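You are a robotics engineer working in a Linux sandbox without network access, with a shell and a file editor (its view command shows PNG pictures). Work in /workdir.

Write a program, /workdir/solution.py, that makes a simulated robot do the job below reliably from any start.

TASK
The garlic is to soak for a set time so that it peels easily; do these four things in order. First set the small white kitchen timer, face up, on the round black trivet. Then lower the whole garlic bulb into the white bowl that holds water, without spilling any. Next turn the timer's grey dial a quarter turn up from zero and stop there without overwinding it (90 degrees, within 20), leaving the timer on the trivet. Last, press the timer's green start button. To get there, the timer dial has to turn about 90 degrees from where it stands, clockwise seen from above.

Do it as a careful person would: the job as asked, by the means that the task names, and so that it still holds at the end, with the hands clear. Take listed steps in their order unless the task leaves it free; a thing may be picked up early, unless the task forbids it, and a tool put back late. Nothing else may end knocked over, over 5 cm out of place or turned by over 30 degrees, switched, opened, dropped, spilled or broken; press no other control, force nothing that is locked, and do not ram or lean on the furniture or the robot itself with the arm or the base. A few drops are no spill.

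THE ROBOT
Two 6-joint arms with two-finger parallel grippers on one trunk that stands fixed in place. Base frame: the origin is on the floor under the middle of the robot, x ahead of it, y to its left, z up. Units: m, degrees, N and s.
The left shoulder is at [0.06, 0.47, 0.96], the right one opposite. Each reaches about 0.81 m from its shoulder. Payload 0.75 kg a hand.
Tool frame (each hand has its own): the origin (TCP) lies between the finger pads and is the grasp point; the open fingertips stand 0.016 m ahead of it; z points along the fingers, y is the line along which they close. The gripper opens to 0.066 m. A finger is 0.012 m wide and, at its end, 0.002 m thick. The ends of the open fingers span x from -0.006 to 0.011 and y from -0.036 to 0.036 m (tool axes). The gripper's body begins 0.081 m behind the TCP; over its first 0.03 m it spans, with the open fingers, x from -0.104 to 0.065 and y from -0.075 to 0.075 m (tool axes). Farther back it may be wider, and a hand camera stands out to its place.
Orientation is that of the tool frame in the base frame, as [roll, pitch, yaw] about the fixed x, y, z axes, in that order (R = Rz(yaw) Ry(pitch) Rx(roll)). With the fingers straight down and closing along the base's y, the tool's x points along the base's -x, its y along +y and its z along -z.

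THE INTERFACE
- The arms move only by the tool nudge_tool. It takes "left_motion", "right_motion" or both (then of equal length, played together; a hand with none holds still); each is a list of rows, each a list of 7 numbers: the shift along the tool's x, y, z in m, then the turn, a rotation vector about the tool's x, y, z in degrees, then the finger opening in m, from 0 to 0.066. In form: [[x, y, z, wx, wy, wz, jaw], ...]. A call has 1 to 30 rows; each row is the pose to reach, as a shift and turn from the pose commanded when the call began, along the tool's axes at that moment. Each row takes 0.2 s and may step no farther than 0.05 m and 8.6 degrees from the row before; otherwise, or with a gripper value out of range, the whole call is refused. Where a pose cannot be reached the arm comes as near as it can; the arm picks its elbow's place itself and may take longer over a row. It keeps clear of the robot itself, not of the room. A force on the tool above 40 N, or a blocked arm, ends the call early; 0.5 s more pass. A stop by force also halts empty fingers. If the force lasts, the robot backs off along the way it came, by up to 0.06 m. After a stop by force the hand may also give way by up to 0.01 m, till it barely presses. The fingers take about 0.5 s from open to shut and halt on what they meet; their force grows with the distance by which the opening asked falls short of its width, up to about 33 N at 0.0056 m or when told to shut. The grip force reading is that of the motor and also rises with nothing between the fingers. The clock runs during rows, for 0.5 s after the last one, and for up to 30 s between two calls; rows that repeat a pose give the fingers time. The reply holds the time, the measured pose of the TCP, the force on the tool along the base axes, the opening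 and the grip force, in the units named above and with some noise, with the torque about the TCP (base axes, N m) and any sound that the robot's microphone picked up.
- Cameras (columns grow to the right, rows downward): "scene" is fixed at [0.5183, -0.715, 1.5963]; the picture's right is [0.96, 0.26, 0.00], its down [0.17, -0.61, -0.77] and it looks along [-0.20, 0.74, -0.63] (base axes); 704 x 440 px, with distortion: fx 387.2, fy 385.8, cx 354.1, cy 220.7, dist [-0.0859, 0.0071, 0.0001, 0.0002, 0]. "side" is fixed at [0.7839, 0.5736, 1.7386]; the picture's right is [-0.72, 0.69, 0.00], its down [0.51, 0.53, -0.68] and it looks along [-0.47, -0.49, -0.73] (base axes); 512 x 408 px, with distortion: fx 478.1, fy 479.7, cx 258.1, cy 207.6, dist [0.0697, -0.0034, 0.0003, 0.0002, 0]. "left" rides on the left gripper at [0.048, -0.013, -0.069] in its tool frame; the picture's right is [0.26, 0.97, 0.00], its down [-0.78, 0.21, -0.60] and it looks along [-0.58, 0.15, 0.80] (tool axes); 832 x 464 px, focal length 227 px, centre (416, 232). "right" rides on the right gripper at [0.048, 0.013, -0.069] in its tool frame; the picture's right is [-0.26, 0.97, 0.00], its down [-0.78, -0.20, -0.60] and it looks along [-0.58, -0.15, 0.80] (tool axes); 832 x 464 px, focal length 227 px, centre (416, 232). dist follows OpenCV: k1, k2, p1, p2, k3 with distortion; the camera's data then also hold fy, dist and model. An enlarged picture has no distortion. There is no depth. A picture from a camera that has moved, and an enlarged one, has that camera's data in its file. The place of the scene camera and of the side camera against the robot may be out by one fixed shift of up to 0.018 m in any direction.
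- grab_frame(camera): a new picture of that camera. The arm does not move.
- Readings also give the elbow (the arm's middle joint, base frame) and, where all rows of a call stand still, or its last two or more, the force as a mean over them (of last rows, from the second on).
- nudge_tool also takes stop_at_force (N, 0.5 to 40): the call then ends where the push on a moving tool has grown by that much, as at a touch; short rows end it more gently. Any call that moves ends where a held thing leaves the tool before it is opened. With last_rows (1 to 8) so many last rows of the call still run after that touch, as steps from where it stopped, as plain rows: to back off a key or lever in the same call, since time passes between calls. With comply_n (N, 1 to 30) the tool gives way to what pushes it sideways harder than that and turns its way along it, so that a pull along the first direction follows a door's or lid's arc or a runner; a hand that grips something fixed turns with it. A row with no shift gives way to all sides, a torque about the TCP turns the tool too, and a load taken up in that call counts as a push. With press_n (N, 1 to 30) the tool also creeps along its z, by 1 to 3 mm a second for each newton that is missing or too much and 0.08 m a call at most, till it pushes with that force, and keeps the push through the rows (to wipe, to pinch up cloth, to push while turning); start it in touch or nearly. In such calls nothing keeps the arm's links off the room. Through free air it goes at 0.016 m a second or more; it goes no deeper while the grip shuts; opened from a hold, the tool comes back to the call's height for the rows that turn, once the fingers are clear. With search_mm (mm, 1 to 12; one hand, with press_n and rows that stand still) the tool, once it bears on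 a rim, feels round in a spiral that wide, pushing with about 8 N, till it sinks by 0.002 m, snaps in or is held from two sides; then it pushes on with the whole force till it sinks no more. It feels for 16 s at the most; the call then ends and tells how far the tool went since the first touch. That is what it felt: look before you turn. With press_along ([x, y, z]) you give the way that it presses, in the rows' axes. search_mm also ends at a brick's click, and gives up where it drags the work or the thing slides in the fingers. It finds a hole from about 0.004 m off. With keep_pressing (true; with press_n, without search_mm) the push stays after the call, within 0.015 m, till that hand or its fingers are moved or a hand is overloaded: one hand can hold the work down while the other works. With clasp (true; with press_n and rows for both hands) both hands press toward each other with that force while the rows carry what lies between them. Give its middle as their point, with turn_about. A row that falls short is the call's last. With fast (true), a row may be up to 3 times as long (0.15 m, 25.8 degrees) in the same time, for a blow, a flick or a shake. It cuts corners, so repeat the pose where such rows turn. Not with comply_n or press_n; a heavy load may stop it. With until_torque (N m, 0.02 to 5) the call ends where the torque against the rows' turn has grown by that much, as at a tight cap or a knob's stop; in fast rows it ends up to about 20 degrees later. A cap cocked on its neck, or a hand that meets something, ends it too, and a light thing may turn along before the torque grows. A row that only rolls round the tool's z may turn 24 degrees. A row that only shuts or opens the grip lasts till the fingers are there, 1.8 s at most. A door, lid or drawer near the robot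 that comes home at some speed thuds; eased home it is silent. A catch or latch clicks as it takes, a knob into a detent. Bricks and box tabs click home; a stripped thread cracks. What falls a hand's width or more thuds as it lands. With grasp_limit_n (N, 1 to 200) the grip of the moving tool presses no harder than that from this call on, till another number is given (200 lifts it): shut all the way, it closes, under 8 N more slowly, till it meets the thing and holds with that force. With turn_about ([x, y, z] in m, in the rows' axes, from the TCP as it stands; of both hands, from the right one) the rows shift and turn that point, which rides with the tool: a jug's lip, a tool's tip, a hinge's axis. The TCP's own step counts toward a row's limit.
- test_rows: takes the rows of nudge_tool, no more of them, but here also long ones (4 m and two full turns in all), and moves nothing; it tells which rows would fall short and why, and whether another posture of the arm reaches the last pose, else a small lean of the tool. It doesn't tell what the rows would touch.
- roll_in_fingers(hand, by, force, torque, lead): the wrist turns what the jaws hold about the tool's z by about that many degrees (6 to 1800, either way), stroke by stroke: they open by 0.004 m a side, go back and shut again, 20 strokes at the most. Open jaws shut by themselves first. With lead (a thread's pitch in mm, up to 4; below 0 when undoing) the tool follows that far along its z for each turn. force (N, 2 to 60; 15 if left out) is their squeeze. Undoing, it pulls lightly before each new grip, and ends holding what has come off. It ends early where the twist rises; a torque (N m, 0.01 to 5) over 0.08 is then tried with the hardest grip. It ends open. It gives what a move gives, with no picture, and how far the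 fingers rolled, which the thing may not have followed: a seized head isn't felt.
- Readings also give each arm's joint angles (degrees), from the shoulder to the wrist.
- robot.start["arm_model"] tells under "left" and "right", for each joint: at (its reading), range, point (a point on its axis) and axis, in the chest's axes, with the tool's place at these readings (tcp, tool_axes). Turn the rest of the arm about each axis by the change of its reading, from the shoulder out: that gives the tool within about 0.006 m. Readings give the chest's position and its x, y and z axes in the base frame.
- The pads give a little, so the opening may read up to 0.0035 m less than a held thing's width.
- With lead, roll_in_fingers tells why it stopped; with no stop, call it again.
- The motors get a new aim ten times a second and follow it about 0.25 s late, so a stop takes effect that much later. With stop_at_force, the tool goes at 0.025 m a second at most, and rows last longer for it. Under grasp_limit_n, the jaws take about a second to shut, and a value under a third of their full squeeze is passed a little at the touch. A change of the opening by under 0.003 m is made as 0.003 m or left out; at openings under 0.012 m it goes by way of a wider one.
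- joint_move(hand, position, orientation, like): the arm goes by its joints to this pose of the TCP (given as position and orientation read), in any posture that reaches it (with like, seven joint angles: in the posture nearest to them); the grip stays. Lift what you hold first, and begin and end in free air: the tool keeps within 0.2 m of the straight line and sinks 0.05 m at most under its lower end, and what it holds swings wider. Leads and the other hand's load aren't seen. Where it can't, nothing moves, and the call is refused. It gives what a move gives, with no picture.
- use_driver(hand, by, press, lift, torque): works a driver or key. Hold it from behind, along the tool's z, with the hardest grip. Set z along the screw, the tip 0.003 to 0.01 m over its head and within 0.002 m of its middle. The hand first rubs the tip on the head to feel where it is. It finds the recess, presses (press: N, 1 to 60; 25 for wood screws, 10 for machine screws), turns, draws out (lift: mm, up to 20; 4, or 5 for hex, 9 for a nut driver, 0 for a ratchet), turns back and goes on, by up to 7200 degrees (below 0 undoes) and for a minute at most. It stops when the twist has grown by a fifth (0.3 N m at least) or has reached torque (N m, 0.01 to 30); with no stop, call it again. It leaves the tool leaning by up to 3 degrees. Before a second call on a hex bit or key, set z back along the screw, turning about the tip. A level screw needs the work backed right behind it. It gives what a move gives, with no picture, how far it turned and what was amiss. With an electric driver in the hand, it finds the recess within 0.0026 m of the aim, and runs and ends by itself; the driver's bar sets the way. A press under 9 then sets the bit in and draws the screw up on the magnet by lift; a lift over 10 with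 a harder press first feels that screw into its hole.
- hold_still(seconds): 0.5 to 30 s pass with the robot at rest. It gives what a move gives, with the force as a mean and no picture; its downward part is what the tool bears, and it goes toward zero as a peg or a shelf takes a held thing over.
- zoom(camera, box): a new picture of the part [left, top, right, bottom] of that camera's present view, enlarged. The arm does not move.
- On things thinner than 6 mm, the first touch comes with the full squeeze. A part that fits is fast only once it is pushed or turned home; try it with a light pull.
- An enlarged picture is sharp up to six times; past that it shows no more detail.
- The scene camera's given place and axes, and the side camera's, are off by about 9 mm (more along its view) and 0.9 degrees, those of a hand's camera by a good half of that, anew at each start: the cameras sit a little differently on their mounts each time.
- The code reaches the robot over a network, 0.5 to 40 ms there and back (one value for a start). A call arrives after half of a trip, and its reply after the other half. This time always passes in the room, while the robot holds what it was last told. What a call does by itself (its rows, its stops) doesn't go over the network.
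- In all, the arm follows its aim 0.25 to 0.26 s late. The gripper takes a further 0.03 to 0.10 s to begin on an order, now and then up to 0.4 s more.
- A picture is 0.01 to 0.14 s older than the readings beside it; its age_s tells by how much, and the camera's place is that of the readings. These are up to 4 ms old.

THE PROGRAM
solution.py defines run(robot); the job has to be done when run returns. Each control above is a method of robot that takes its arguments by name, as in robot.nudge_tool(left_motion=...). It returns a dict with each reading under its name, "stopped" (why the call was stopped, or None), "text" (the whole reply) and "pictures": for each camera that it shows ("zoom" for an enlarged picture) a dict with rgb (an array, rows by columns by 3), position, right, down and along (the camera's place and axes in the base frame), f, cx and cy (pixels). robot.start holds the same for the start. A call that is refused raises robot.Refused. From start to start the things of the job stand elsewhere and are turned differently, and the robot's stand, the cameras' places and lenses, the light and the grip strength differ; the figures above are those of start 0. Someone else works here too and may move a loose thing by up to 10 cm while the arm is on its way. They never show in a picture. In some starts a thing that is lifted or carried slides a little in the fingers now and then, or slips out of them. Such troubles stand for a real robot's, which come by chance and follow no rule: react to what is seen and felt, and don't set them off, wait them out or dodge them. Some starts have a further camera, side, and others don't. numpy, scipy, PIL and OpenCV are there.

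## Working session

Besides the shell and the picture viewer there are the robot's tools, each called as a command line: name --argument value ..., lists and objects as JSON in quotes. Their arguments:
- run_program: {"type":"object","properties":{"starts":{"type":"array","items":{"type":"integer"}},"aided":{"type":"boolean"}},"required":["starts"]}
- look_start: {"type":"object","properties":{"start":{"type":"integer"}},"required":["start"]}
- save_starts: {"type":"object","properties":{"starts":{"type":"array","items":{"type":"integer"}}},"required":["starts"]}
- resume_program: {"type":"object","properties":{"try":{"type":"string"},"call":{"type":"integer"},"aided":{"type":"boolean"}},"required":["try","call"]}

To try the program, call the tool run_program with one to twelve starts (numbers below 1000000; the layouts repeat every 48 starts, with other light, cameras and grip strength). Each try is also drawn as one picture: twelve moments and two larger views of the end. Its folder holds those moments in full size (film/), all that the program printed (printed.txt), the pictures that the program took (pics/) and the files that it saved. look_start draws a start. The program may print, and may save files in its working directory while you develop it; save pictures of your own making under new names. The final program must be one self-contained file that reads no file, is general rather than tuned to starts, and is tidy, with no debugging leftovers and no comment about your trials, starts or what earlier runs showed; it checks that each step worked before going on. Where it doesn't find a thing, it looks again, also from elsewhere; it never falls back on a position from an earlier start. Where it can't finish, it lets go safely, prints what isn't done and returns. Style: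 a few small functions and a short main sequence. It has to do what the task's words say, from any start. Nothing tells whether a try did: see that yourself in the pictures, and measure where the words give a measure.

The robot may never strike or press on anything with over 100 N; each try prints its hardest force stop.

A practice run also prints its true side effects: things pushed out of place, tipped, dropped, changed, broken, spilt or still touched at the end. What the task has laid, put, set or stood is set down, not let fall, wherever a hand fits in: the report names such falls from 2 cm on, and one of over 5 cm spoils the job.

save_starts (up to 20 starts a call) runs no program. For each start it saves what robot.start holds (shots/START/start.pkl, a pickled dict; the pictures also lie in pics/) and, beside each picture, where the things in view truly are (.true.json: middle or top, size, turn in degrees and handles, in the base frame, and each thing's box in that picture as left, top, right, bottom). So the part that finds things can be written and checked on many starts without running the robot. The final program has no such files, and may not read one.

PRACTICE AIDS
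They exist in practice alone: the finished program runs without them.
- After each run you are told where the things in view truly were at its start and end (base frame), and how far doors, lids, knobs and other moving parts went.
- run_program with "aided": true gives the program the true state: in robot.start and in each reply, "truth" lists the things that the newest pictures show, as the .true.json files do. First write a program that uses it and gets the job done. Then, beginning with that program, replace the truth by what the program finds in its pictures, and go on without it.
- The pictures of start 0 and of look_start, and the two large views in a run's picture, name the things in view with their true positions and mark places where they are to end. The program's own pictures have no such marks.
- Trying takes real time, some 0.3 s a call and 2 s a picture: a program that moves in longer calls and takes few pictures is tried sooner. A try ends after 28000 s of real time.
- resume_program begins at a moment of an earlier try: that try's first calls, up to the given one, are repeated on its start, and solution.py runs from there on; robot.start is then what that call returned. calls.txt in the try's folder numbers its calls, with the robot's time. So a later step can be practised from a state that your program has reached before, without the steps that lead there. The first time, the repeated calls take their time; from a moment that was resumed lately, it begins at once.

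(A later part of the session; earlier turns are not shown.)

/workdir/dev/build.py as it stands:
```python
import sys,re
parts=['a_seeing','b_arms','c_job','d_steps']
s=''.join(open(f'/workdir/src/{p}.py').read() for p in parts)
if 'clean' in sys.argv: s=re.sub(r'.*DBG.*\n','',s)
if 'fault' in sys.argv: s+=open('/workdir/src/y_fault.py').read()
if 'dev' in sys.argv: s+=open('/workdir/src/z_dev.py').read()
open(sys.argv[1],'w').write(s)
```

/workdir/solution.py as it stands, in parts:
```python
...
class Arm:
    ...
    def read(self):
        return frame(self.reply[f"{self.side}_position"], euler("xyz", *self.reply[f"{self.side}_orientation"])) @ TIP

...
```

run_program --starts '[847,922,533,2311,2458,2604,2779,2890,3033,3167,3320,3471]' --aided true

```text
start 847: the program ran to its end; ended at 164 s after 128 calls; force stops 0; side effects: none; picture: runs/028_start847/film.png
truly, at the start (base frame, m): kitchen timer middle [0.513, -0.257, 0.931], turned 0.0 degrees; trivet middle [0.518, -0.028, 0.929], turned 5.0 degrees; garlic bulb middle [0.538, 0.134, 0.946], turned 149.0 degrees; cereal bowl middle [0.524, 0.281, 0.954], turned 7.0 degrees; timer dial middle [0.499, -0.275, 0.948], turned to 0.0 degrees (shut 0.0, open 300.0); timer start button middle [0.534, -0.277, 0.945], slid to -0.0 (shut 0.0, open 0.002); lid middle [0.705, 0.37, 1.187], turned -120.0 degrees; jar lid middle [0.705, 0.525, 1.02], turned -130.0 degrees; sunflower oil bottle middle [0.705, 0.37, 1.056], turned -120.0 degrees
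truly, at the end (base frame, m): kitchen timer middle [0.509, -0.042, 0.949], turned -8.0 degrees; trivet middle [0.518, -0.029, 0.929], turned 3.0 degrees; garlic bulb middle [0.529, 0.277, 0.963], turned 176.0 degrees; cereal bowl middle [0.524, 0.281, 0.954], turned 7.0 degrees; timer dial middle [0.493, -0.058, 0.966], turned to 89.6 degrees (shut 0.0, open 300.0); timer start button middle [0.527, -0.065, 0.963], slid to -0.0 (shut 0.0, open 0.002); lid middle [0.705, 0.37, 1.187], turned -120.0 degrees; jar lid middle [0.705, 0.525, 1.02], turned -130.0 degrees; sunflower oil bottle middle [0.705, 0.37, 1.056], turned -120.0 degrees
truly, parts that move: timer dial turns from 0 (shut) to 300 (open) degrees: 0 at the start, 0 to 89.6 on the way, 89.6 at the end; timer start button slides from 0 (shut) to 2 (open) mm: -0 at the start, -0 to 2.5 on the way, -0 at the end; kitchen scale tare button slides from 0 (shut) to 2 (open) mm: -0 at the start, -0 to -0 on the way, -0 at the end; top drawer slides from 0 (shut) to 475 (open) mm: 0 at the start, 0 to 0 on the way, 0 at the end

start 922: the program ran to its end; ended at 167 s after 128 calls; force stops 0; side effects: none; picture: runs/028_start922/film.png
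truly, at the start (base frame, m): kitchen timer middle [0.598, -0.213, 0.931], turned -82.0 degrees; trivet middle [0.555, 0.0, 0.929], turned -174.0 degrees; garlic bulb middle [0.474, 0.148, 0.946], turned -113.0 degrees; cereal bowl middle [0.566, 0.332, 0.954], turned -100.0 degrees; timer dial middle [0.578, -0.202, 0.948], turned to 0.0 degrees (shut 0.0, open 300.0); timer start button middle [0.581, -0.236, 0.945], slid to -0.0 (shut 0.0, open 0.002)
truly, at the end (base frame, m): kitchen timer middle [0.539, -0.011, 0.949], turned -15.0 degrees; trivet middle [0.555, -0.003, 0.929], turned -175.0 degrees; garlic bulb middle [0.574, 0.329, 0.963], turned -90.0 degrees; cereal bowl middle [0.566, 0.332, 0.954], turned -100.0 degrees; timer dial middle [0.521, -0.025, 0.966], turned to 88.0 degrees (shut 0.0, open 300.0); timer start button middle [0.554, -0.036, 0.963], slid to -0.0 (shut 0.0, open 0.002)
truly, parts that move: timer dial turns from 0 (shut) to 300 (open) degrees: 0 at the start, 0 to 88 on the way, 88 at the end; timer start button slides from 0 (shut) to 2 (open) mm: -0 at the start, -0 to 2.5 on the way, -0 at the end; kitchen scale tare button slides from 0 (shut) to 2 (open) mm: -0 at the start, -0 to -0 on the way, -0 at the end; left pan cupboard door turns from 0 (shut) to 108 (open) degrees: 0 at the start, 0 to 0 on the way, 0 at the end; top drawer slides from 0 (shut) to 475 (open) mm: 0 at the start, 0 to 0 on the way, 0 at the end

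start 533: the program ran to its end; ended at 169 s after 130 calls; force stops 0; side effects: none; picture: runs/028_start533/film.png
truly, at the start (base frame, m): kitchen timer middle [0.643, -0.289, 0.931], turned -114.0 degrees; trivet middle [0.64, -0.13, 0.929], turned -90.0 degrees; garlic bulb middle [0.533, 0.014, 0.946], turned 58.0 degrees; cereal bowl middle [0.566, 0.231, 0.954], turned -178.0 degrees; timer dial middle [0.632, -0.269, 0.948], turned to 0.0 degrees (shut 0.0, open 300.0); timer start button middle [0.616, -0.3, 0.945], slid to -0.0 (shut 0.0, open 0.002)
truly, at the end (base frame, m): kitchen timer middle [0.626, -0.137, 0.949], turned -22.0 degrees; trivet middle [0.639, -0.132, 0.929], turned -91.0 degrees; garlic bulb middle [0.58, 0.225, 0.963], turned 78.0 degrees; cereal bowl middle [0.566, 0.231, 0.954], turned -178.0 degrees; timer dial middle [0.606, -0.148, 0.966], turned to 88.6 degrees (shut 0.0, open 300.0); timer start button middle [0.638, -0.163, 0.963], slid to -0.0 (shut 0.0, open 0.002)
truly, parts that move: timer dial turns from 0 (shut) to 300 (open) degrees: 0 at the start, 0 to 88.6 on the way, 88.6 at the end; timer start button slides from 0 (shut) to 2 (open) mm: -0 at the start, -0 to 2.5 on the way, -0 at the end; left pan cupboard door turns from 0 (shut) to 108 (open) degrees: 0 at the start, 0 to 0 on the way, 0 at the end; top drawer slides from 0 (shut) to 475 (open) mm: 0 at the start, 0 to 0 on the way, 0 at the end

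start 2311: the program ran to its end; ended at 143 s after 108 calls; force stops 0; side effects: none; picture: runs/028_start2311/film.png
truly, at the start (base frame, m): kitchen timer middle [0.425, -0.303, 0.931], turned -45.0 degrees; trivet middle [0.424, 0.012, 0.929], turned -87.0 degrees; garlic bulb middle [0.439, 0.168, 0.946], turned -93.0 degrees; cereal bowl middle [0.481, 0.334, 0.954], turned 107.0 degrees; timer dial middle [0.402, -0.306, 0.948], turned to 0.0 degrees (shut 0.0, open 300.0); timer start button middle [0.426, -0.332, 0.945], slid to -0.0 (shut 0.0, open 0.002); lid middle [0.655, 0.42, 1.187], turned -120.0 degrees; sunflower oil bottle middle [0.655, 0.42, 1.056], turned -120.0 degrees; jar lid middle [0.655, 0.575, 1.02], turned -130.0 degrees; garlic paste jar middle [0.655, 0.575, 0.971], turned -130.0 degrees
truly, at the end (base frame, m): kitchen timer middle [0.418, 0.005, 0.949], turned -4.0 degrees; trivet middle [0.424, 0.01, 0.929], turned -88.0 degrees; garlic bulb middle [0.489, 0.33, 0.963], turned -72.0 degrees; cereal bowl middle [0.481, 0.334, 0.954], turned 107.0 degrees; timer dial middle [0.403, -0.012, 0.966], turned to 86.4 degrees (shut 0.0, open 300.0); timer start button middle [0.437, -0.017, 0.963], slid to -0.0 (shut 0.0, open 0.002); lid middle [0.655, 0.42, 1.187], turned -120.0 degrees; sunflower oil bottle middle [0.655, 0.42, 1.056], turned -120.0 degrees; jar lid middle [0.655, 0.575, 1.02], turned -130.0 degrees; kitchen scale tare button middle [0.619, -0.595, 0.939], slid to -0.0 (shut 0.0, open 0.002); garlic paste jar middle [0.655, 0.575, 0.971], turned -130.0 degrees
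truly, parts that move: timer dial turns from 0 (shut) to 300 (open) degrees: 0 at the start, 0 to 86.4 on the way, 86.4 at the end; timer start button slides from 0 (shut) to 2 (open) mm: -0 at the start, -0 to 2.5 on the way, -0 at the end; kitchen scale tare button slides from 0 (shut) to 2 (open) mm: -0 at the start, -0 to -0 on the way, -0 at the end; left pan cupboard door turns from 0 (shut) to 108 (open) degrees: 0 at the start, 0 to 0 on the way, 0 at the end

start 2458: the program ran to its end; ended at 145 s after 106 calls; force stops 0; side effects: none; picture: runs/028_start2458/film.png
truly, at the start (base frame, m): kitchen timer middle [0.598, -0.213, 0.931], turned -82.0 degrees; trivet middle [0.555, 0.0, 0.929], turned -174.0 degrees; garlic bulb middle [0.474, 0.148, 0.946], turned -113.0 degrees; cereal bowl middle [0.566, 0.332, 0.954], turned -100.0 degrees; timer dial middle [0.578, -0.202, 0.948], turned to 0.0 degrees (shut 0.0, open 300.0); timer start button middle [0.581, -0.237, 0.945], slid to -0.0 (shut 0.0, open 0.002)
truly, at the end (base frame, m): kitchen timer middle [0.544, -0.01, 0.949], turned -2.0 degrees; trivet middle [0.555, -0.001, 0.929], turned -175.0 degrees; garlic bulb middle [0.574, 0.329, 0.963], turned -90.0 degrees; cereal bowl middle [0.566, 0.332, 0.954], turned -100.0 degrees; timer dial middle [0.529, -0.027, 0.966], turned to 88.7 degrees (shut 0.0, open 300.0); timer start button middle [0.564, -0.03, 0.963], slid to -0.0 (shut 0.0, open 0.002)
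truly, parts that move: timer dial turns from 0 (shut) to 300 (open) degrees: 0 at the start, 0 to 88.7 on the way, 88.7 at the end; timer start button slides from 0 (shut) to 2 (open) mm: -0 at the start, -0 to 2.5 on the way, -0 at the end; kitchen scale tare button slides from 0 (shut) to 2 (open) mm: -0 at the start, -0 to -0 on the way, -0 at the end; left pan cupboard door turns from 0 (shut) to 108 (open) degrees: 0 at the start, 0 to 0 on the way, 0 at the end; top drawer slides from 0 (shut) to 475 (open) mm: 0 at the start, 0 to 0 on the way, 0 at the end

start 2604: the program ran to its end; ended at 141 s after 104 calls; force stops 0; side effects: none; picture: runs/028_start2604/film.png
truly, at the start (base frame, m): kitchen timer middle [0.483, -0.284, 0.931], turned 112.0 degrees; trivet middle [0.444, -0.063, 0.929], turned 94.0 degrees; garlic bulb middle [0.37, 0.113, 0.946], turned 40.0 degrees; cereal bowl middle [0.468, 0.294, 0.954], turned 28.0 degrees; timer dial middle [0.505, -0.29, 0.948], turned to 0.0 degrees (shut 0.0, open 300.0); timer start button middle [0.494, -0.257, 0.945], slid to -0.0 (shut 0.0, open 0.002); lid middle [0.655, 0.37, 1.187], turned -120.0 degrees; jar lid middle [0.655, 0.525, 1.02], turned -130.0 degrees; sunflower oil bottle middle [0.655, 0.37, 1.056], turned -120.0 degrees; garlic paste jar middle [0.655, 0.525, 0.971], turned -130.0 degrees
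truly, at the end (base frame, m): kitchen timer middle [0.44, -0.057, 0.949], turned 180.0 degrees; trivet middle [0.444, -0.063, 0.929], turned 94.0 degrees; garlic bulb middle [0.474, 0.291, 0.963], turned 66.0 degrees; cereal bowl middle [0.468, 0.294, 0.954], turned 28.0 degrees; timer dial middle [0.455, -0.039, 0.966], turned to 88.3 degrees (shut 0.0, open 300.0); timer start button middle [0.42, -0.036, 0.963], slid to -0.0 (shut 0.0, open 0.002); lid middle [0.655, 0.37, 1.187], turned -120.0 degrees; sunflower oil bottle middle [0.655, 0.37, 1.056], turned -120.0 degrees; garlic paste jar middle [0.655, 0.525, 0.971], turned -130.0 degrees; kitchen scale tare button middle [0.619, -0.645, 0.939], slid to -0.0 (shut 0.0, open 0.002)
truly, parts that move: timer dial turns from 0 (shut) to 300 (open) degrees: 0 at the start, 0 to 88.3 on the way, 88.3 at the end; timer start button slides from 0 (shut) to 2 (open) mm: -0 at the start, -0 to 2.5 on the way, -0 at the end; kitchen scale tare button slides from 0 (shut) to 2 (open) mm: -0 at the start, -0 to -0 on the way, -0 at the end; left pan cupboard door turns from 0 (shut) to 108 (open) degrees: 0 at the start, 0 to 0 on the way, 0 at the end

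start 2779: the program ran to its end; ended at 151 s after 106 calls; force stops 0; side effects: none; picture: runs/028_start2779/film.png
truly, at the start (base frame, m): kitchen timer middle [0.447, -0.332, 0.931], turned -166.0 degrees; trivet middle [0.419, -0.02, 0.929], turned -83.0 degrees; garlic bulb middle [0.453, 0.147, 0.946], turned -147.0 degrees; cereal bowl middle [0.486, 0.303, 0.954], turned 69.0 degrees; timer dial middle [0.456, -0.311, 0.948], turned to 0.0 degrees (shut 0.0, open 300.0); timer start button middle [0.422, -0.318, 0.945], slid to -0.0 (shut 0.0, open 0.002); lid middle [0.655, 0.37, 1.187], turned -120.0 degrees; jar lid middle [0.655, 0.525, 1.02], turned -130.0 degrees; sunflower oil bottle middle [0.655, 0.37, 1.056], turned -120.0 degrees; garlic paste jar middle [0.655, 0.525, 0.971], turned -130.0 degrees
truly, at the end (base frame, m): kitchen timer middle [0.421, -0.017, 0.949], turned -3.0 degrees; trivet middle [0.418, -0.021, 0.929], turned -84.0 degrees; garlic bulb middle [0.493, 0.299, 0.963], turned -115.0 degrees; cereal bowl middle [0.486, 0.303, 0.954], turned 69.0 degrees; timer dial middle [0.406, -0.034, 0.966], turned to 86.2 degrees (shut 0.0, open 300.0); timer start button middle [0.441, -0.038, 0.963], slid to -0.0 (shut 0.0, open 0.002); lid middle [0.655, 0.37, 1.187], turned -120.0 degrees; jar lid middle [0.655, 0.525, 1.02], turned -130.0 degrees; sunflower oil bottle middle [0.655, 0.37, 1.056], turned -120.0 degrees; garlic paste jar middle [0.655, 0.525, 0.971], turned -130.0 degrees; kitchen scale tare button middle [0.619, -0.645, 0.939], slid to -0.0 (shut 0.0, open 0.002)
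truly, parts that move: timer dial turns from 0 (shut) to 300 (open) degrees: 0 at the start, 0 to 86.2 on the way, 86.2 at the end; timer start button slides from 0 (shut) to 2 (open) mm: -0 at the start, -0 to 2.5 on the way, -0 at the end; kitchen scale tare button slides from 0 (shut) to 2 (open) mm: -0 at the start, -0 to -0 on the way, -0 at the end; top drawer slides from 0 (shut) to 475 (open) mm: 0 at the start, 0 to 0 on the way, 0 at the end

start 2890: the program ran to its end; ended at 163 s after 120 calls; force stops 0; side effects: none; picture: runs/028_start2890/film.png
truly, at the start (base frame, m): kitchen timer middle [0.598, -0.213, 0.931], turned -82.0 degrees; trivet middle [0.555, 0.0, 0.929], turned -174.0 degrees; garlic bulb middle [0.474, 0.148, 0.946], turned -113.0 degrees; cereal bowl middle [0.566, 0.332, 0.954], turned -100.0 degrees; timer dial middle [0.578, -0.202, 0.948], turned to 0.0 degrees (shut 0.0, open 300.0); timer start button middle [0.581, -0.237, 0.945], slid to -0.0 (shut 0.0, open 0.002)
truly, at the end (base frame, m): kitchen timer middle [0.574, -0.022, 0.949], turned -5.0 degrees; trivet middle [0.557, -0.001, 0.929], turned -176.0 degrees; garlic bulb middle [0.575, 0.328, 0.963], turned -90.0 degrees; cereal bowl middle [0.566, 0.332, 0.954], turned -100.0 degrees; timer dial middle [0.559, -0.038, 0.966], turned to 86.4 degrees (shut 0.0, open 300.0); timer start button middle [0.594, -0.043, 0.963], slid to -0.0 (shut 0.0, open 0.002)
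truly, parts that move: timer dial turns from 0 (shut) to 300 (open) degrees: 0 at the start, 0 to 86.4 on the way, 86.4 at the end; timer start button slides from 0 (shut) to 2 (open) mm: -0 at the start, -0 to 2.5 on the way, -0 at the end; kitchen scale tare button slides from 0 (shut) to 2 (open) mm: -0 at the start, -0 to -0 on the way, -0 at the end; left pan cupboard door turns from 0 (shut) to 108 (open) degrees: 0 at the start, 0 to 0 on the way, 0 at the end; top drawer slides from 0 (shut) to 475 (open) mm: 0 at the start, 0 to 0 on the way, 0 at the end
Setback: the timer is not where it was.

start 3033: the program ran to its end; ended at 142 s after 109 calls; force stops 0; side effects: none; picture: runs/028_start3033/film.png
truly, at the start (base frame, m): kitchen timer middle [0.517, -0.327, 0.931], turned 150.0 degrees; trivet middle [0.519, -0.155, 0.929], turned 0.0 degrees; garlic bulb middle [0.526, 0.078, 0.946], turned -60.0 degrees; cereal bowl middle [0.518, 0.318, 0.954], turned 12.0 degrees; timer dial middle [0.538, -0.318, 0.948], turned to 0.0 degrees (shut 0.0, open 300.0); timer start button middle [0.509, -0.299, 0.945], slid to -0.0 (shut 0.0, open 0.002)
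truly, at the end (base frame, m): kitchen timer middle [0.519, -0.159, 0.949], turned 159.0 degrees; trivet middle [0.516, -0.157, 0.929], turned 0.0 degrees; garlic bulb middle [0.529, 0.312, 0.963], turned -39.0 degrees; cereal bowl middle [0.518, 0.318, 0.954], turned 12.0 degrees; timer dial middle [0.539, -0.147, 0.966], turned to 90.3 degrees (shut 0.0, open 300.0); timer start button middle [0.507, -0.133, 0.963], slid to -0.0 (shut 0.0, open 0.002)
truly, parts that move: timer dial turns from 0 (shut) to 300 (open) degrees: 0 at the start, 0 to 90.4 on the way, 90.3 at the end; timer start button slides from 0 (shut) to 2 (open) mm: -0 at the start, -0 to 2.5 on the way, -0 at the end; kitchen scale tare button slides from 0 (shut) to 2 (open) mm: -0 at the start, -0 to -0 on the way, -0 at the end; left pan cupboard door turns from 0 (shut) to 108 (open) degrees: 0 at the start, 0 to 0 on the way, 0 at the end; top drawer slides from 0 (shut) to 475 (open) mm: 0 at the start, 0 to 0 on the way, 0 at the end; second drawer slides from 0 (shut) to 475 (open) mm: 0 at the start, 0 to 0 on the way, 0 at the end

start 3167: the program ran to its end; ended at 148 s after 113 calls; force stops 0; side effects: none; picture: runs/028_start3167/film.png
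truly, at the start (base frame, m): kitchen timer middle [0.441, -0.26, 0.931], turned 66.0 degrees; trivet middle [0.362, -0.063, 0.929], turned 2.0 degrees; garlic bulb middle [0.326, 0.117, 0.946], turned -15.0 degrees; cereal bowl middle [0.408, 0.28, 0.954], turned -160.0 degrees; timer dial middle [0.452, -0.28, 0.948], turned to 0.0 degrees (shut 0.0, open 300.0); timer start button middle [0.468, -0.249, 0.945], slid to -0.0 (shut 0.0, open 0.002); lid middle [0.605, 0.37, 1.187], turned -120.0 degrees; jar lid middle [0.605, 0.525, 1.02], turned -130.0 degrees; sunflower oil bottle middle [0.605, 0.37, 1.056], turned -120.0 degrees; garlic paste jar middle [0.605, 0.525, 0.971], turned -130.0 degrees; teaspoon middle [0.625, 0.45, 0.927], turned -10.0 degrees
truly, at the end (base frame, m): kitchen timer middle [0.365, -0.066, 0.949], turned -23.0 degrees; trivet middle [0.362, -0.063, 0.929], turned 2.0 degrees; garlic bulb middle [0.416, 0.278, 0.963], turned 12.0 degrees; cereal bowl middle [0.408, 0.28, 0.954], turned -160.0 degrees; timer dial middle [0.345, -0.077, 0.966], turned to 83.9 degrees (shut 0.0, open 300.0); timer start button middle [0.376, -0.093, 0.963], slid to -0.0 (shut 0.0, open 0.002); lid middle [0.605, 0.37, 1.187], turned -120.0 degrees; jar lid middle [0.605, 0.525, 1.02], turned -130.0 degrees; sunflower oil bottle middle [0.605, 0.37, 1.056], turned -120.0 degrees; garlic paste jar middle [0.605, 0.525, 0.971], turned -130.0 degrees; kitchen scale tare button middle [0.569, -0.645, 0.939], slid to -0.0 (shut 0.0, open 0.002); teaspoon middle [0.625, 0.45, 0.927], turned -10.0 degrees
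truly, parts that move: timer dial turns from 0 (shut) to 300 (open) degrees: 0 at the start, 0 to 83.9 on the way, 83.9 at the end; timer start button slides from 0 (shut) to 2 (open) mm: -0 at the start, -0 to 2.5 on the way, -0 at the end; kitchen scale tare button slides from 0 (shut) to 2 (open) mm: -0 at the start, -0 to -0 on the way, -0 at the end; left pan cupboard door turns from 0 (shut) to 108 (open) degrees: 0 at the start, 0 to 0 on the way, 0 at the end; top drawer slides from 0 (shut) to 475 (open) mm: 0 at the start, 0 to 0 on the way, 0 at the end

start 3320: the program ran to its end; ended at 146 s after 112 calls; force stops 0; side effects: none; picture: runs/028_start3320/film.png
truly, at the start (base frame, m): kitchen timer middle [0.481, -0.269, 0.931], turned 103.0 degrees; trivet middle [0.446, -0.069, 0.929], turned 96.0 degrees; garlic bulb middle [0.463, 0.114, 0.946], turned 104.0 degrees; cereal bowl middle [0.449, 0.298, 0.954], turned 139.0 degrees; timer dial middle [0.502, -0.279, 0.948], turned to 0.0 degrees (shut 0.0, open 300.0); timer start button middle [0.496, -0.244, 0.945], slid to -0.0 (shut 0.0, open 0.002); lid middle [0.655, 0.37, 1.187], turned -120.0 degrees; jar lid middle [0.655, 0.525, 1.02], turned -130.0 degrees; sunflower oil bottle middle [0.655, 0.37, 1.056], turned -120.0 degrees; garlic paste jar middle [0.655, 0.525, 0.971], turned -130.0 degrees
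truly, at the end (base frame, m): kitchen timer middle [0.447, -0.068, 0.949], turned 178.0 degrees; trivet middle [0.445, -0.07, 0.929], turned 95.0 degrees; garlic bulb middle [0.457, 0.297, 0.963], turned 122.0 degrees; cereal bowl middle [0.449, 0.298, 0.954], turned 139.0 degrees; timer dial middle [0.462, -0.051, 0.966], turned to 87.6 degrees (shut 0.0, open 300.0); timer start button middle [0.427, -0.048, 0.963], slid to -0.0 (shut 0.0, open 0.002); lid middle [0.655, 0.37, 1.187], turned -120.0 degrees; jar lid middle [0.655, 0.525, 1.02], turned -130.0 degrees; sunflower oil bottle middle [0.655, 0.37, 1.056], turned -120.0 degrees; garlic paste jar middle [0.655, 0.525, 0.971], turned -130.0 degrees; kitchen scale tare button middle [0.619, -0.645, 0.939], slid to -0.0 (shut 0.0, open 0.002)
truly, parts that move: timer dial turns from 0 (shut) to 300 (open) degrees: 0 at the start, 0 to 87.6 on the way, 87.6 at the end; timer start button slides from 0 (shut) to 2 (open) mm: -0 at the start, -0 to 2.5 on the way, -0 at the end; kitchen scale tare button slides from 0 (shut) to 2 (open) mm: -0 at the start, -0 to -0 on the way, -0 at the end

start 3471: the program ran to its end; ended at 139 s after 103 calls; force stops 0; side effects: none; picture: runs/028_start3471/film.png
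truly, at the start (base frame, m): kitchen timer middle [0.351, -0.119, 0.931], turned 51.0 degrees; trivet middle [0.44, 0.07, 0.929], turned -90.0 degrees; garlic bulb middle [0.349, 0.202, 0.946], turned 176.0 degrees; cereal bowl middle [0.393, 0.335, 0.954], turned -172.0 degrees; timer dial middle [0.356, -0.141, 0.948], turned to 0.0 degrees (shut 0.0, open 300.0); timer start button middle [0.38, -0.115, 0.945], slid to -0.0 (shut 0.0, open 0.002); kitchen scale tare button middle [0.569, -0.545, 0.939], slid to -0.0 (shut 0.0, open 0.002); kitchen scale middle [0.655, -0.49, 0.929], turned -90.0 degrees; onion bowl middle [0.635, 0.345, 0.957], turned -90.0 degrees; sunflower oil bottle middle [0.605, 0.47, 1.056], turned -120.0 degrees; spoon rest middle [0.655, 0.21, 0.932], turned 2.0 degrees
truly, at the end (base frame, m): kitchen timer middle [0.443, 0.076, 0.949], turned 88.0 degrees; trivet middle [0.441, 0.07, 0.929], turned -91.0 degrees; garlic bulb middle [0.399, 0.331, 0.963], turned -132.0 degrees; cereal bowl middle [0.393, 0.335, 0.954], turned -172.0 degrees; timer dial middle [0.461, 0.061, 0.966], turned to 88.1 degrees (shut 0.0, open 300.0); timer start button middle [0.464, 0.096, 0.963], slid to -0.0 (shut 0.0, open 0.002); kitchen scale tare button middle [0.569, -0.545, 0.939], slid to -0.0 (shut 0.0, open 0.002); onion bowl middle [0.635, 0.345, 0.957], turned -90.0 degrees; kitchen scale middle [0.655, -0.49, 0.929], turned -90.0 degrees
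truly, parts that move: timer dial turns from 0 (shut) to 300 (open) degrees: 0 at the start, 0 to 88.1 on the way, 88.1 at the end; timer start button slides from 0 (shut) to 2 (open) mm: -0 at the start, -0 to 2.5 on the way, -0 at the end; kitchen scale tare button slides from 0 (shut) to 2 (open) mm: -0 at the start, -0 to -0 on the way, -0 at the end; left pan cupboard door turns from 0 (shut) to 108 (open) degrees: 0 at the start, 0 to 0 on the way, 0 at the end
```

```bash
cd /workdir; cut -c1-170 runs/028_start2890/trace.txt | sed -n 1,75p; python3 dev/sum.py 028
```

```text
spot timer [ 600 -200  942] tilt 0.0 yaw -82 true-err [ 1.5 12.8] -0.2
spot trivet [556  20 938] tilt 0.0 true-err [ 1.  20.1]
spot garlic [472 175 940] tilt 0.0 true-err [-2.4 27.4]
spot bowl False
spot bowl [584 348 988] tilt 0.0 true-err [17.7 16.4]
  1 l move [ 390  470 1310] sw0 ln65 err [ 3.6  4.5 -7.3] 1.6 F [ 7. -3. 13.] gap 66.1 s0.465 
  3 l move [ 300  470 1180] sw0 ln-0 err [ 2.7  0.5 -4.1] 0.6 F [ 0. -0.  4.] gap 66.1 s0.498 
  4 r move [ 390 -470 1310] sw0 ln65 err [ 5.   5.1 -8.5] 1.3 F [ 6. -2. 12.] gap 66.1 s0.462 
  6 r move [ 300 -470 1180] sw0 ln-0 err [0.2 3.1 0.8] 0.8 F [2. 1. 5.] gap 66.1 s0.500 
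  7 l move [ 526  362 1120] sw0 ln24 err [ 0.  -4.8  5. ] 0.6 F [-15.   5. -10.] gap 66.1 s0.535 
  8 l look bowl off 27.3 [564 333 983] tilt 0.1 true-err [-2.   0.8] wr [-0.3 -1.6 -0.1] [[1.0, 0.23], [0.72, 1.0]]
  9 l move [ 507  348 1116] sw0 ln24 err [-4.4  0.3  6.3] 0.5 F [16. -4.  8.] gap 66.1 s0.524 
 10 l look bowl off 0.7 [564 334 983] tilt 0.1 true-err [-2.1  1.5] wr [-0.2 -1.8 -0.1] [[1.0, 1.0]]
 11 l move [ 300  470 1180] sw0 ln-0 err [ 3.2  2.4 -2.3] 0.6 F [11. -1. 10.] gap 66.1 s0.502 
 12 r move [ 545 -227 1056] sw0 ln28 err [ 4.5 -8.5 -3.1] 1.3 F [-15.  -8.  -7.] gap 66.1 s0.532 
 13 r look timer off 9.1 [ 598 -210  948] tilt 0.1 yaw -82 true-err [-0.2  3. ] 0.3 wr [0.3 1.5 0.1] []
 14 r look timer off 0.5 [ 598 -210  947] tilt 0.1 yaw -82 true-err [0.1 3.3] 0.2 wr [0.4 1.6 0.2] []
    dial 1.0 {'now': 0.0}
 15 r move [ 483  -52 1061] sw0 ln40 err [ 2.1 -1.9 -3.6] 0.7 F [-12. -12.  -5.] gap 66.1 s0.525 
 16 r look trivet off 14.1 [554   6 938] tilt 0.0 true-err [-1.   6.1]  [0.82]
 17 r move [ 563 -200 1006] sw-21 ln52 err [ 3.8 -4.6  3.8] 0.8 F [0. 1. 6.] gap 66.1 s0.452 
 18 r look timer off 7.8 [ 593 -204  947] tilt 0.2 yaw -81 true-err [-5.4  8.9] 0.5 wr [0.5 1.6 0.1] []
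 19 r move [ 571 -193  977] sw-21 ln52 err [ 0.2  0.1 -0.3] 0.3 F [2. 2. 6.] gap 66.1 s0.449 
 20 r look timer off 1.4 [ 592 -203  946] tilt 0.1 yaw -82 true-err [-5.9 10.2] 0.5 wr [0.5 1.6 0.1] []
 21 r grip 22 -> 22.5 0.0N
 22 r move [ 577 -191  962] sw-21 ln52 err [-1.2 -2.8 -3.1] 0.7 F [-12.  -7.   2.] gap 22.5 s0.450 
 23 r move [ 580 -191  957] sw-21 ln52 err [-0.7 -1.9 -0.5] 0.2 F [-12.  -9.   3.] gap 22.5 s0.451 
 24 r move [ 580 -191  957] sw-21 ln52 err [-0.4  1.9 -0.3] 0.2 F [-11. -10.  -0.] gap 22.5 s0.453 
 25 r look timer off 0.6 [ 591 -203  946] tilt 0.2 yaw -82 true-err [-6.6 10.2] 0.2 wr [0.5 1.6 0.1] []
 26 r grip 0 -> 6.1 23.7N
 27 r move [ 581 -188  991] sw-21 ln53 err [-1.7  1.1 -1.6] 0.3 F [ 7.  2. -7.] gap 6.1 s0.462 
 28 r move [527 -16 991] sw45 ln52 err [ 5.9 -1.3  0.6] 1.0 F [-21. -14.  -5.] gap 6.1 s0.566 
 29 r move [527 -16 983] sw45 ln52 err [0.8 0.5 3. ] 0.7 F [24. 14.  1.] gap 6.1 s0.563 
 30 r move [527 -16 973] sw45 ln52 err [-0.4 -2.3  1.7] 0.3 F [5. 2. 9.] gap 6.1 s0.558 2
 31 r move [527 -19 974] sw45 ln52 err [ 0.2 -0.2 -0.4] 0.4 F [15.  8.  9.] gap 6.1 s0.558 0
 32 r grip 24 -> 24.1 0.0N
 33 r move [ 527  -49 1032] sw47 ln52 err [-2.8  0.9 -0.7] 0.9 F [-0.  1. -8.] gap 24.1 s0.562 
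 34 r grip 66 -> 65.5 0.1N
 35 r move [ 481  -64 1059] sw0 ln40 err [-3.5 -1.5 -3.7] 0.5 F [ 2. -1. -7.] gap 65.5 s0.513 
 36 r look timer off 3.0 [539  -9 968] tilt 0.4 yaw -0 true-err [-3.2  4.5] 0.9 wr [0.6 1.7 0.2] []
 37 r look timer off 0.9 [539  -8 968] tilt 0.1 yaw -0 true-err [-2.8  5.4] 0.8 wr [0.7 1.7 0.1] []
    dial -0.8 {'now': 0.4}
 38 r move [ 480  -65 1061] sw0 ln40 err [-1.3  0.2 -0.9] 0.3 F [ 6.  4. -1.] gap 65.5 s0.515 
 39 r look trivet off 0.0 [554   6 938] tilt 0.0 true-err [-1.   6.1]  [0.51]
 40 r move [ 300 -470 1180] sw0 ln-0 err [0.1 7.2 2.1] 2.0 F [ -5.   2. -11.] gap 65.5 s0.497 
 41 l move [ 507  349 1115] sw0 ln24 err [-3.1 -2.2 -3.8] 0.4 F [-15.   5.  -9.] gap 66.1 s0.520 
 42 l look bowl off 0.8 [564 333 984] tilt 0.1 true-err [-1.5  1.2] wr [-0.1 -1.7 -0.2] [[1.0, 1.0]]
 43 l move [ 450  191 1034] sw0 ln16 err [ 4.7 -3.3  1.8] 0.6 F [-14.  10.  -8.] gap 66.1 s0.519 
 44 l look garlic off 18.7 [471 157 939] tilt 0.0 true-err [-2.6  8.7]  [[1.0, 0.98]]
 45 l move [467 160 987] sw0 ln16 err [-1.3 -1.1  3.4] 0.4 F [-1.  2.  4.] gap 66.1 s0.519 
 46 l look garlic off 1.9 [473 156 937] tilt 0.0 true-err [-1.   7.9]  [[1.0, 0.98]]
 47 l move [473 156 950] sw-0 ln16 err [-2.7 -2.6  1. ] 0.2 F [ 4. -1.  7.] gap 66.1 s0.510 
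 48 l look garlic off 0.4 [473 156 936] tilt 0.0 true-err [-0.7  8.1]  [[1.0, 0.95]]
 49 l grip 66 -> 66.1 0.0N
 50 l move [475 155 933] sw-0 ln16 err [-2.  -0.7 -0.4] 0.6 F [ 2. -3.  6.] gap 66.1 s0.505 
 51 l move [476 154 926] sw-0 ln16 err [ 1.1  0.4 -2.6] 0.4 F [-1. -0.  5.] gap 66.1 s0.504 
 52 l move [476 154 926] sw-0 ln16 err [-1.9  1.8  2.5] 0.2 F [ 16. -13.   0.] gap 66.1 s0.503 
 53 l move [476 154 926] sw-0 ln16 err [-0.8  0.4 -2.9] 0.5 F [-10.   8.   0.] gap 66.1 s0.504 
 54 l move [476 154 926] sw-0 ln16 err [ 2.2 -0.2 -0.6] 0.5 F [-2.  1. -8.] gap 66.1 s0.504 
 55 l grip 0 -> 54.7 16.5N
 56 l move [ 478  154 1011] sw-0 ln16 err [-2.3  1.4 -2.5] 0.7 F [ -1.   0. -10.] gap 54.7 s0.539 
 57 l move [ 550  337 1011] sw0 ln18 err [ 1.1 -1.5  0.2] 0.6 F [-14.   4.  -4.] gap 54.7 s0.522 
 58 l look bowl off 1.3 [565 334 985] tilt 0.1 true-err [-0.8  2.4] wr [-0.1 -1.8 -0.2] [[0.58, 1.0]]
 59 l move [ 574  332 1001] sw-0 ln18 err [-0.2  1.9  1.4] 0.4 F [-20.   5.  -8.] gap 54.7 s0.538 
 60 l move [574 332 949] sw-0 ln18 err [ 2.2 -1.2  4.1] 0.5 F [ 4. -1.  5.] gap 54.9 s0.517 
 61 l move [576 331 953] sw0 ln18 err [-0.1 -0.1 -0.4] 0.0 F [4. 1. 6.] gap 54.9 s0.517 0
 62 l grip 66 -> 65.9 0.0N
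 63 l move [ 565  334 1025] sw0 ln18 err [-0.8  1.2 -4.9] 0.4 F [-2.  1. -9.] gap 65.9 s0.537 
 64 l move [ 508  350 1118] sw0 ln24 err [ 0.   0.8 -1.7] 0.4 F [17. -4.  6.] gap 65.9 s0.526 
 65 l look bowl off 1.4 [564 334 983] tilt 0.1 true-err [-2.1  1.8] wr [-0.1 -1.8 -0.2] [[1.0, 1.0]]
    holds True [0.12700000405311584]
 66 l move [ 480   51 1067] sw0 ln40 err [-0.3  1.7  5.8] 0.7 F [-10.  11.  -4.] gap 65.9 s0.539 
 67 l look timer off 6.4 [545  -8 955] tilt 0.8 yaw -1 true-err [3.4 5.3] -0.1 wr [-0.4 -1.9  0.6] []
 68 l look timer off 0.4 [546  -8 954] tilt 0.8 yaw -1 true-err [3.8 5.4] 0.1 wr [-0.3 -2.1  0.6] []
    dial -2.7 {'now': 0.4}
028_start2311 Fmax24 D3.4/0.0@-42 g6(r16 ln32) D3.7/2.2@0 g53(l-0 ln16) H0.13 D2.8/2.2@-3 g6(r33 ln44) D86.6/86.4@-4 D86.2/86.4@-4 g0(r15 ln32) clicks0.520 click1
028_start2458 Fmax28 D0.5/0.0@-82 g6(r-21 ln52) D-1.2/0.5@-0 g55(l-0 ln16) H0.12 D-2.2/0.5@-0 g6(r46 ln56) D89.6/88.7@-2 D88.9/88.7@-2 g0(r31 ln60) click1
028_start2604 Fmax29 D0.5/0.0@111 g6(r-1 ln40) D-0.9/0.0@180 g54(l-1 ln16) H0.12 D-0.0/0.0@180 g6(r42 ln44) D88.3/88.3@179 D90.3/88.3@179 g0(r-0 ln28) click1
028_start2779 Fmax29 D-2.9/0.0@-166 g6(r-97 ln28) D-0.5/0.0@1 g54(l-15 ln16) H0.14 D-1.5/0.0@-2 g6(r39 ln32) D85.7/86.2@-3 D85.3/86.2@-3 g0(r15 ln28) click1
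028_start2890 Fmax29 D1.0/0.0@-82 g6(r-21 ln52) D-0.8/0.4@-0 g55(l-0 ln16) H0.13 D-2.7/0.4@-1 [the timer is not where it was.] D-4.4/0.4@-2 g6(r46 ln56) D87.2/86.4@-5 D87.2/86.4@-5 g0(r31 ln60) click1
028_start3033 Fmax29 D-0.8/0.0@146 g6(r43 ln32) D0.1/0.0@160 g53(l-0 ln36) H0.15 D-0.4/0.0@160 g6(r35 ln44) D90.4/90.3@159 D91.1/90.3@159 g0(r-0 ln24) click1
028_start3167 Fmax33 D0.8/0.0@65 g6(r127 ln7) D3.8/2.8@-19 g55(l0 ln16) H0.14 D3.0/2.8@-19 g6(r15 ln8) D84.3/83.9@-24 D84.1/83.9@-25 g0(r-0 ln12) click1
028_start3320 Fmax26 D-0.7/0.0@102 g6(r-11 ln36) D0.1/0.6@-179 g54(l0 ln20) H0.13 D0.2/0.6@-179 g6(r43 ln40) D87.4/87.6@177 D88.0/87.6@177 g0(r-0 ln24) click1
028_start3471 Fmax32 D0.1/0.0@52 g6(l26 ln52) D4.2/1.5@90 g54(l-30 ln8) H0.09 D0.7/1.5@92 g6(l46 ln40) D88.3/88.1@87 D88.6/88.1@87 g0(l0 ln24) click1
028_start533 Fmax31 D1.2/0.0@-116 g6(r-44 ln52) D-1.2/0.7@-20 g55(l-0 ln52) H0.12 D-1.3/0.7@-20 g6(r39 ln56) D65.7/65.8@-22 g6(r-28 ln56) D90.6/88.6@-22 D89.9/88.6@-22 g0(r31 ln52) click1
028_start847 Fmax29 D0.7/0.0@1 g6(r65 ln48) D-1.1/1.4@1 g54(l-15 ln20) H0.07 D-1.0/1.4@1 g6(r47 ln52) D82.5/80.8@-8 D80.9/80.8@-9 g6(r-43 ln52) D92.3/89.6@-7 g0(r31 ln44) click1
028_start922 Fmax29 D-0.7/0.0@-82 g6(r-20 ln52) D-0.9/0.0@-10 g55(l-0 ln16) H0.11 D-1.4/0.0@-10 g6(r36 ln56) D63.9/63.5@-13 g6(r-32 ln56) D90.2/88.0@-15 D89.0/88.0@-15 g0(r15 ln48) click1
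```

```bash
cd /workdir; cut -c1-170 runs/028_start2890/trace.txt | sed -n 76,135p
```

```text
 69 l move [ 479   76 1061] sw0 ln40 err [-0.6 -3.  -0.1] 0.3 F [ 15. -16.   5.] gap 65.9 s0.523 
 70 l look trivet off 4.5 [558   4 938] tilt 0.0 true-err [3.  4.1]  [0.51]
 71 l move [ 300  470 1180] sw0 ln-0 err [ 0.9  4.1 -0.5] 0.5 F [-0. -1. -9.] gap 65.9 s0.503 
 72 r move [ 531  -50 1011] sw47 ln57 err [ 5.4 -7.1 -1.2] 1.7 F [-20.  -9.  -4.] gap 65.5 s0.550 
 73 r look timer off 4.3 [546 -12 961] tilt 0.3 yaw -1 true-err [-25.8   8. ] 1.2 wr [0.5 1.9 0.6] []
 74 r move [532 -40 991] sw47 ln56 err [ 3.1 -2.6 -0.7] 0.7 F [4. 0. 6.] gap 65.5 s0.548 
 75 r look timer off 26.4 [572 -18 961] tilt 0.3 yaw -2 true-err [-0.2  2. ] -0.3 wr [0.5 1.9 0.7] []
Setback: the timer is not where it was.
 76 r move [ 534  -74 1048] sw49 ln56 err [ 2.1 -2.3 -3.2] 0.6 F [-0.  1. -8.] gap 65.5 s0.552 
 77 r move [ 510  -73 1060] sw0 ln40 err [-2.7  2.9 -2.3] 0.6 F [-14. -13.  -7.] gap 65.5 s0.529 
 78 r look timer off 3.8 [569 -16 968] tilt 0.2 yaw -2 true-err [-3.   4.4] -0.3 wr [0.4 1.8 0.9] []
 79 r look timer off 0.7 [570 -15 968] tilt 0.2 yaw -2 true-err [-2.5  5. ] -0.4 wr [0.4 1.7 1. ] []
    dial -4.4 {'now': 0.4}
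 80 r move [ 484  -67 1061] sw0 ln40 err [-1.4  1.8 -1.9] 0.5 F [16. 14.  5.] gap 65.5 s0.518 
 81 r look trivet off 4.5 [554   6 938] tilt 0.0 true-err [-1.   6.1]  [0.54]
 82 r move [ 554  -57 1025] sw47 ln56 err [ 2.5 -5.5  6.4] 0.9 F [-23. -10.  -4.] gap 65.5 s0.567 
 83 r look timer off 3.8 [572 -18 962] tilt 0.1 yaw -2 true-err [0.3 2.4] -0.3 wr [0.3 1.7 1.1] []
 84 r move [557 -45 992] sw47 ln56 err [ 3.6  0.5 -1.2] 0.8 F [4. 1. 7.] gap 65.5 s0.566 
 85 r look timer off 0.3 [572 -18 962] tilt 0.2 yaw -3 true-err [0.  2.3] -0.6 wr [0.4 1.7 1.1] []
 86 r grip 22 -> 22.1 0.0N
 87 r move [557 -38 978] sw46 ln56 err [-0.7 -0.2 -1.3] 0.5 F [5. 1. 5.] gap 22.1 s0.565 
 88 r move [557 -35 972] sw46 ln56 err [ 0.2 -0.8 -0.2] 0.2 F [-8. -6.  2.] gap 22.1 s0.565 
 89 r grip 0 -> 6.1 24.0N
 90 r move [557 -36 971] sw46 ln56 err [ 0.3 -0.3  0.3] 0.6 F [17.  7. 23.] gap 6.1 s0.564 9
 92 r move [557 -36 972] sw-43 ln56 err [-6.2  6.4  2.1] 1.2 F [ -9. -13.  14.] gap 6.3 s0.558 9
 93 r move [551 -29 974] sw-43 ln55 err [-0.1  0.   0.4] 0.4 F [ -8. -11.   1.] gap 6.3 s0.559 0
 94 r grip 24 -> 24.3 0.1N
 95 r move [ 520  -28 1034] sw-46 ln55 err [-3.3  0.5  0.6] 0.8 F [12. 14. -2.] gap 24.3 s0.561 
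 96 r grip 66 -> 65.9 0.1N
 97 r move [ 510  -73 1060] sw0 ln40 err [-0.4  2.9 -1.6] 0.6 F [ 7.  6. -3.] gap 65.9 s0.531 
 98 r look timer off 0.6 [572 -17 968] tilt 0.2 yaw -5 true-err [-2.4  4.6] 0.0 wr [0.3 1.7 1.1] []
 99 r look timer off 0.6 [572 -17 968] tilt 0.1 yaw -5 true-err [-1.8  4.9] 0.1 wr [0.3 1.6 1. ] []
    dial 87.2 {'now': 86.4}
100 r move [ 480  -65 1061] sw0 ln40 err [-1.4 -1.8 -6.1] 0.6 F [15. 14.  5.] gap 65.9 s0.513 
101 r look trivet off 2.8 [556   4 938] tilt 0.0 true-err [-1.   5.1]  [0.52]
102 r move [ 505  -76 1061] sw0 ln44 err [ 0.5  0.  -0. ] 0.7 F [-6. -4.  2.] gap 65.9 s0.512 
103 r look timer off 0.9 [572 -18 969] tilt 0.1 yaw -5 true-err [-2.5  4.2] 0.1 wr [0.3 1.7 1. ] []
104 r look timer off 0.7 [572 -17 968] tilt 0.1 yaw -5 true-err [-2.   4.7] 0.1 wr [0.3 1.7 1. ] []
    dial 87.2 {'now': 86.4}
105 r move [ 482  -67 1061] sw0 ln40 err [0.3 2.2 1. ] 0.2 F [ 0.  0. -9.] gap 65.9 s0.517 
106 r look trivet off 0.0 [556   4 938] tilt 0.0 true-err [-1.   5.1]  [0.53]
107 r move [ 582  -63 1026] sw31 ln60 err [ 3.2 -3.1  5.3] 1.2 F [-18.  -9.  -3.] gap 65.9 s0.537 
108 r look timer off 4.4 [575 -21 963] tilt 0.1 yaw -5 true-err [0.5 1. ] 0.2 wr [0.4 1.7 0.8] []
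109 r move [590 -52 994] sw31 ln60 err [ 4.8 -2.6  0.8] 0.8 F [-17. -10.   0.] gap 65.9 s0.541 
110 r look timer off 0.5 [574 -21 962] tilt 0.1 yaw -5 true-err [0.2 0.6] 0.1 wr [0.4 1.7 0.8] []
111 r grip 0 -> 0.0 17.9N
112 r move [592 -46 981] sw31 ln60 err [-0.  -2.5 -1.5] 0.4 F [-5. -4.  2.] gap 0.0 s0.539 
113 r move [593 -43 975] sw31 ln60 err [-1.4 -1.1 -2.7] 0.7 F [-18. -10.  -2.] gap 0.0 s0.542 
114 r move [593 -43 975] sw31 ln60 err [-0.6  0.3  1.7] 0.3 F [ 3.  1. -7.] gap 0.0 s0.542 
115 r look timer off 0.2 [574 -22 962] tilt 0.5 yaw -5 true-err [0.1 0.4] -0.3 wr [0.3 1.7 1. ] []
   !! 116  ['heard: click']
116 r move [593 -43 969] sw31 ln60 err [0.9 1.2 2.3] 0.6 F [4. 0. 7.] gap 0.0 s0.541 1
117 r move [593 -43 968] sw31 ln60 err [1.5 0.7 1.6] 0.7 F [-4. -4.  8.] gap 0.0 s0.541 3
118 r move [ 582  -72 1026] sw31 ln60 err [1.1 3.  4.2] 0.4 F [19. 10. -2.] gap 0.0 s0.535 
119 r grip 66 -> 65.5 0.0N
120 r move [ 300 -470 1180] sw0 ln-0 err [-2.3  8.   2.8] 1.2 F [ 2.  2. -8.] gap 65.5 s0.497 
```

```bash
cd /workdir; python3 dev/build.py solution.py clean; cp solution.py cand2.py; awk 'length>120{print FILENAME": "FNR}' solution.py; grep -n "DBG\|truth\|open(\|pickle" solution.py; python3 -m pyflakes solution.py 2>/dev/null; python3 - <<'E'
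import ast,re
s=open('/workdir/solution.py').read()
t=ast.parse(s)
names=set()
for n in ast.walk(t):
    if isinstance(n,(ast.FunctionDef,ast.ClassDef)): names.add(n.name)
    if isinstance(n,ast.Name) and isinstance(n.ctx,ast.Store): names.add(n.id)
    if isinstance(n,ast.Attribute) and isinstance(n.ctx,ast.Store): names.add(n.attr)
    if isinstance(n,ast.alias): names.add(n.asname or n.name)
print([n for n in names if len(re.findall(r'\b'+n+r'\b',s))<2])
print(len(s.splitlines()))
import random
random.seed(7)
L=list(range(48)); random.shuffle(L)
S=[48*random.randrange(1500,20000)+l for l in L]
for i in range(4): print(S[12*i:12*i+12])
E
```

```text
[]
957
[657735, 225249, 933518, 170751, 959674, 165790, 395915, 852784, 908335, 744564, 566104, 804330]
[784780, 640712, 543456, 462742, 354739, 455916, 200781, 544248, 898053, 850751, 612269, 777974]
[524898, 187105, 257699, 877217, 729678, 331447, 610028, 311066, 841083, 735269, 133634, 194077]
[949808, 565483, 606997, 622775, 853206, 789538, 180148, 219171, 496601, 817705, 174201, 167444]
```

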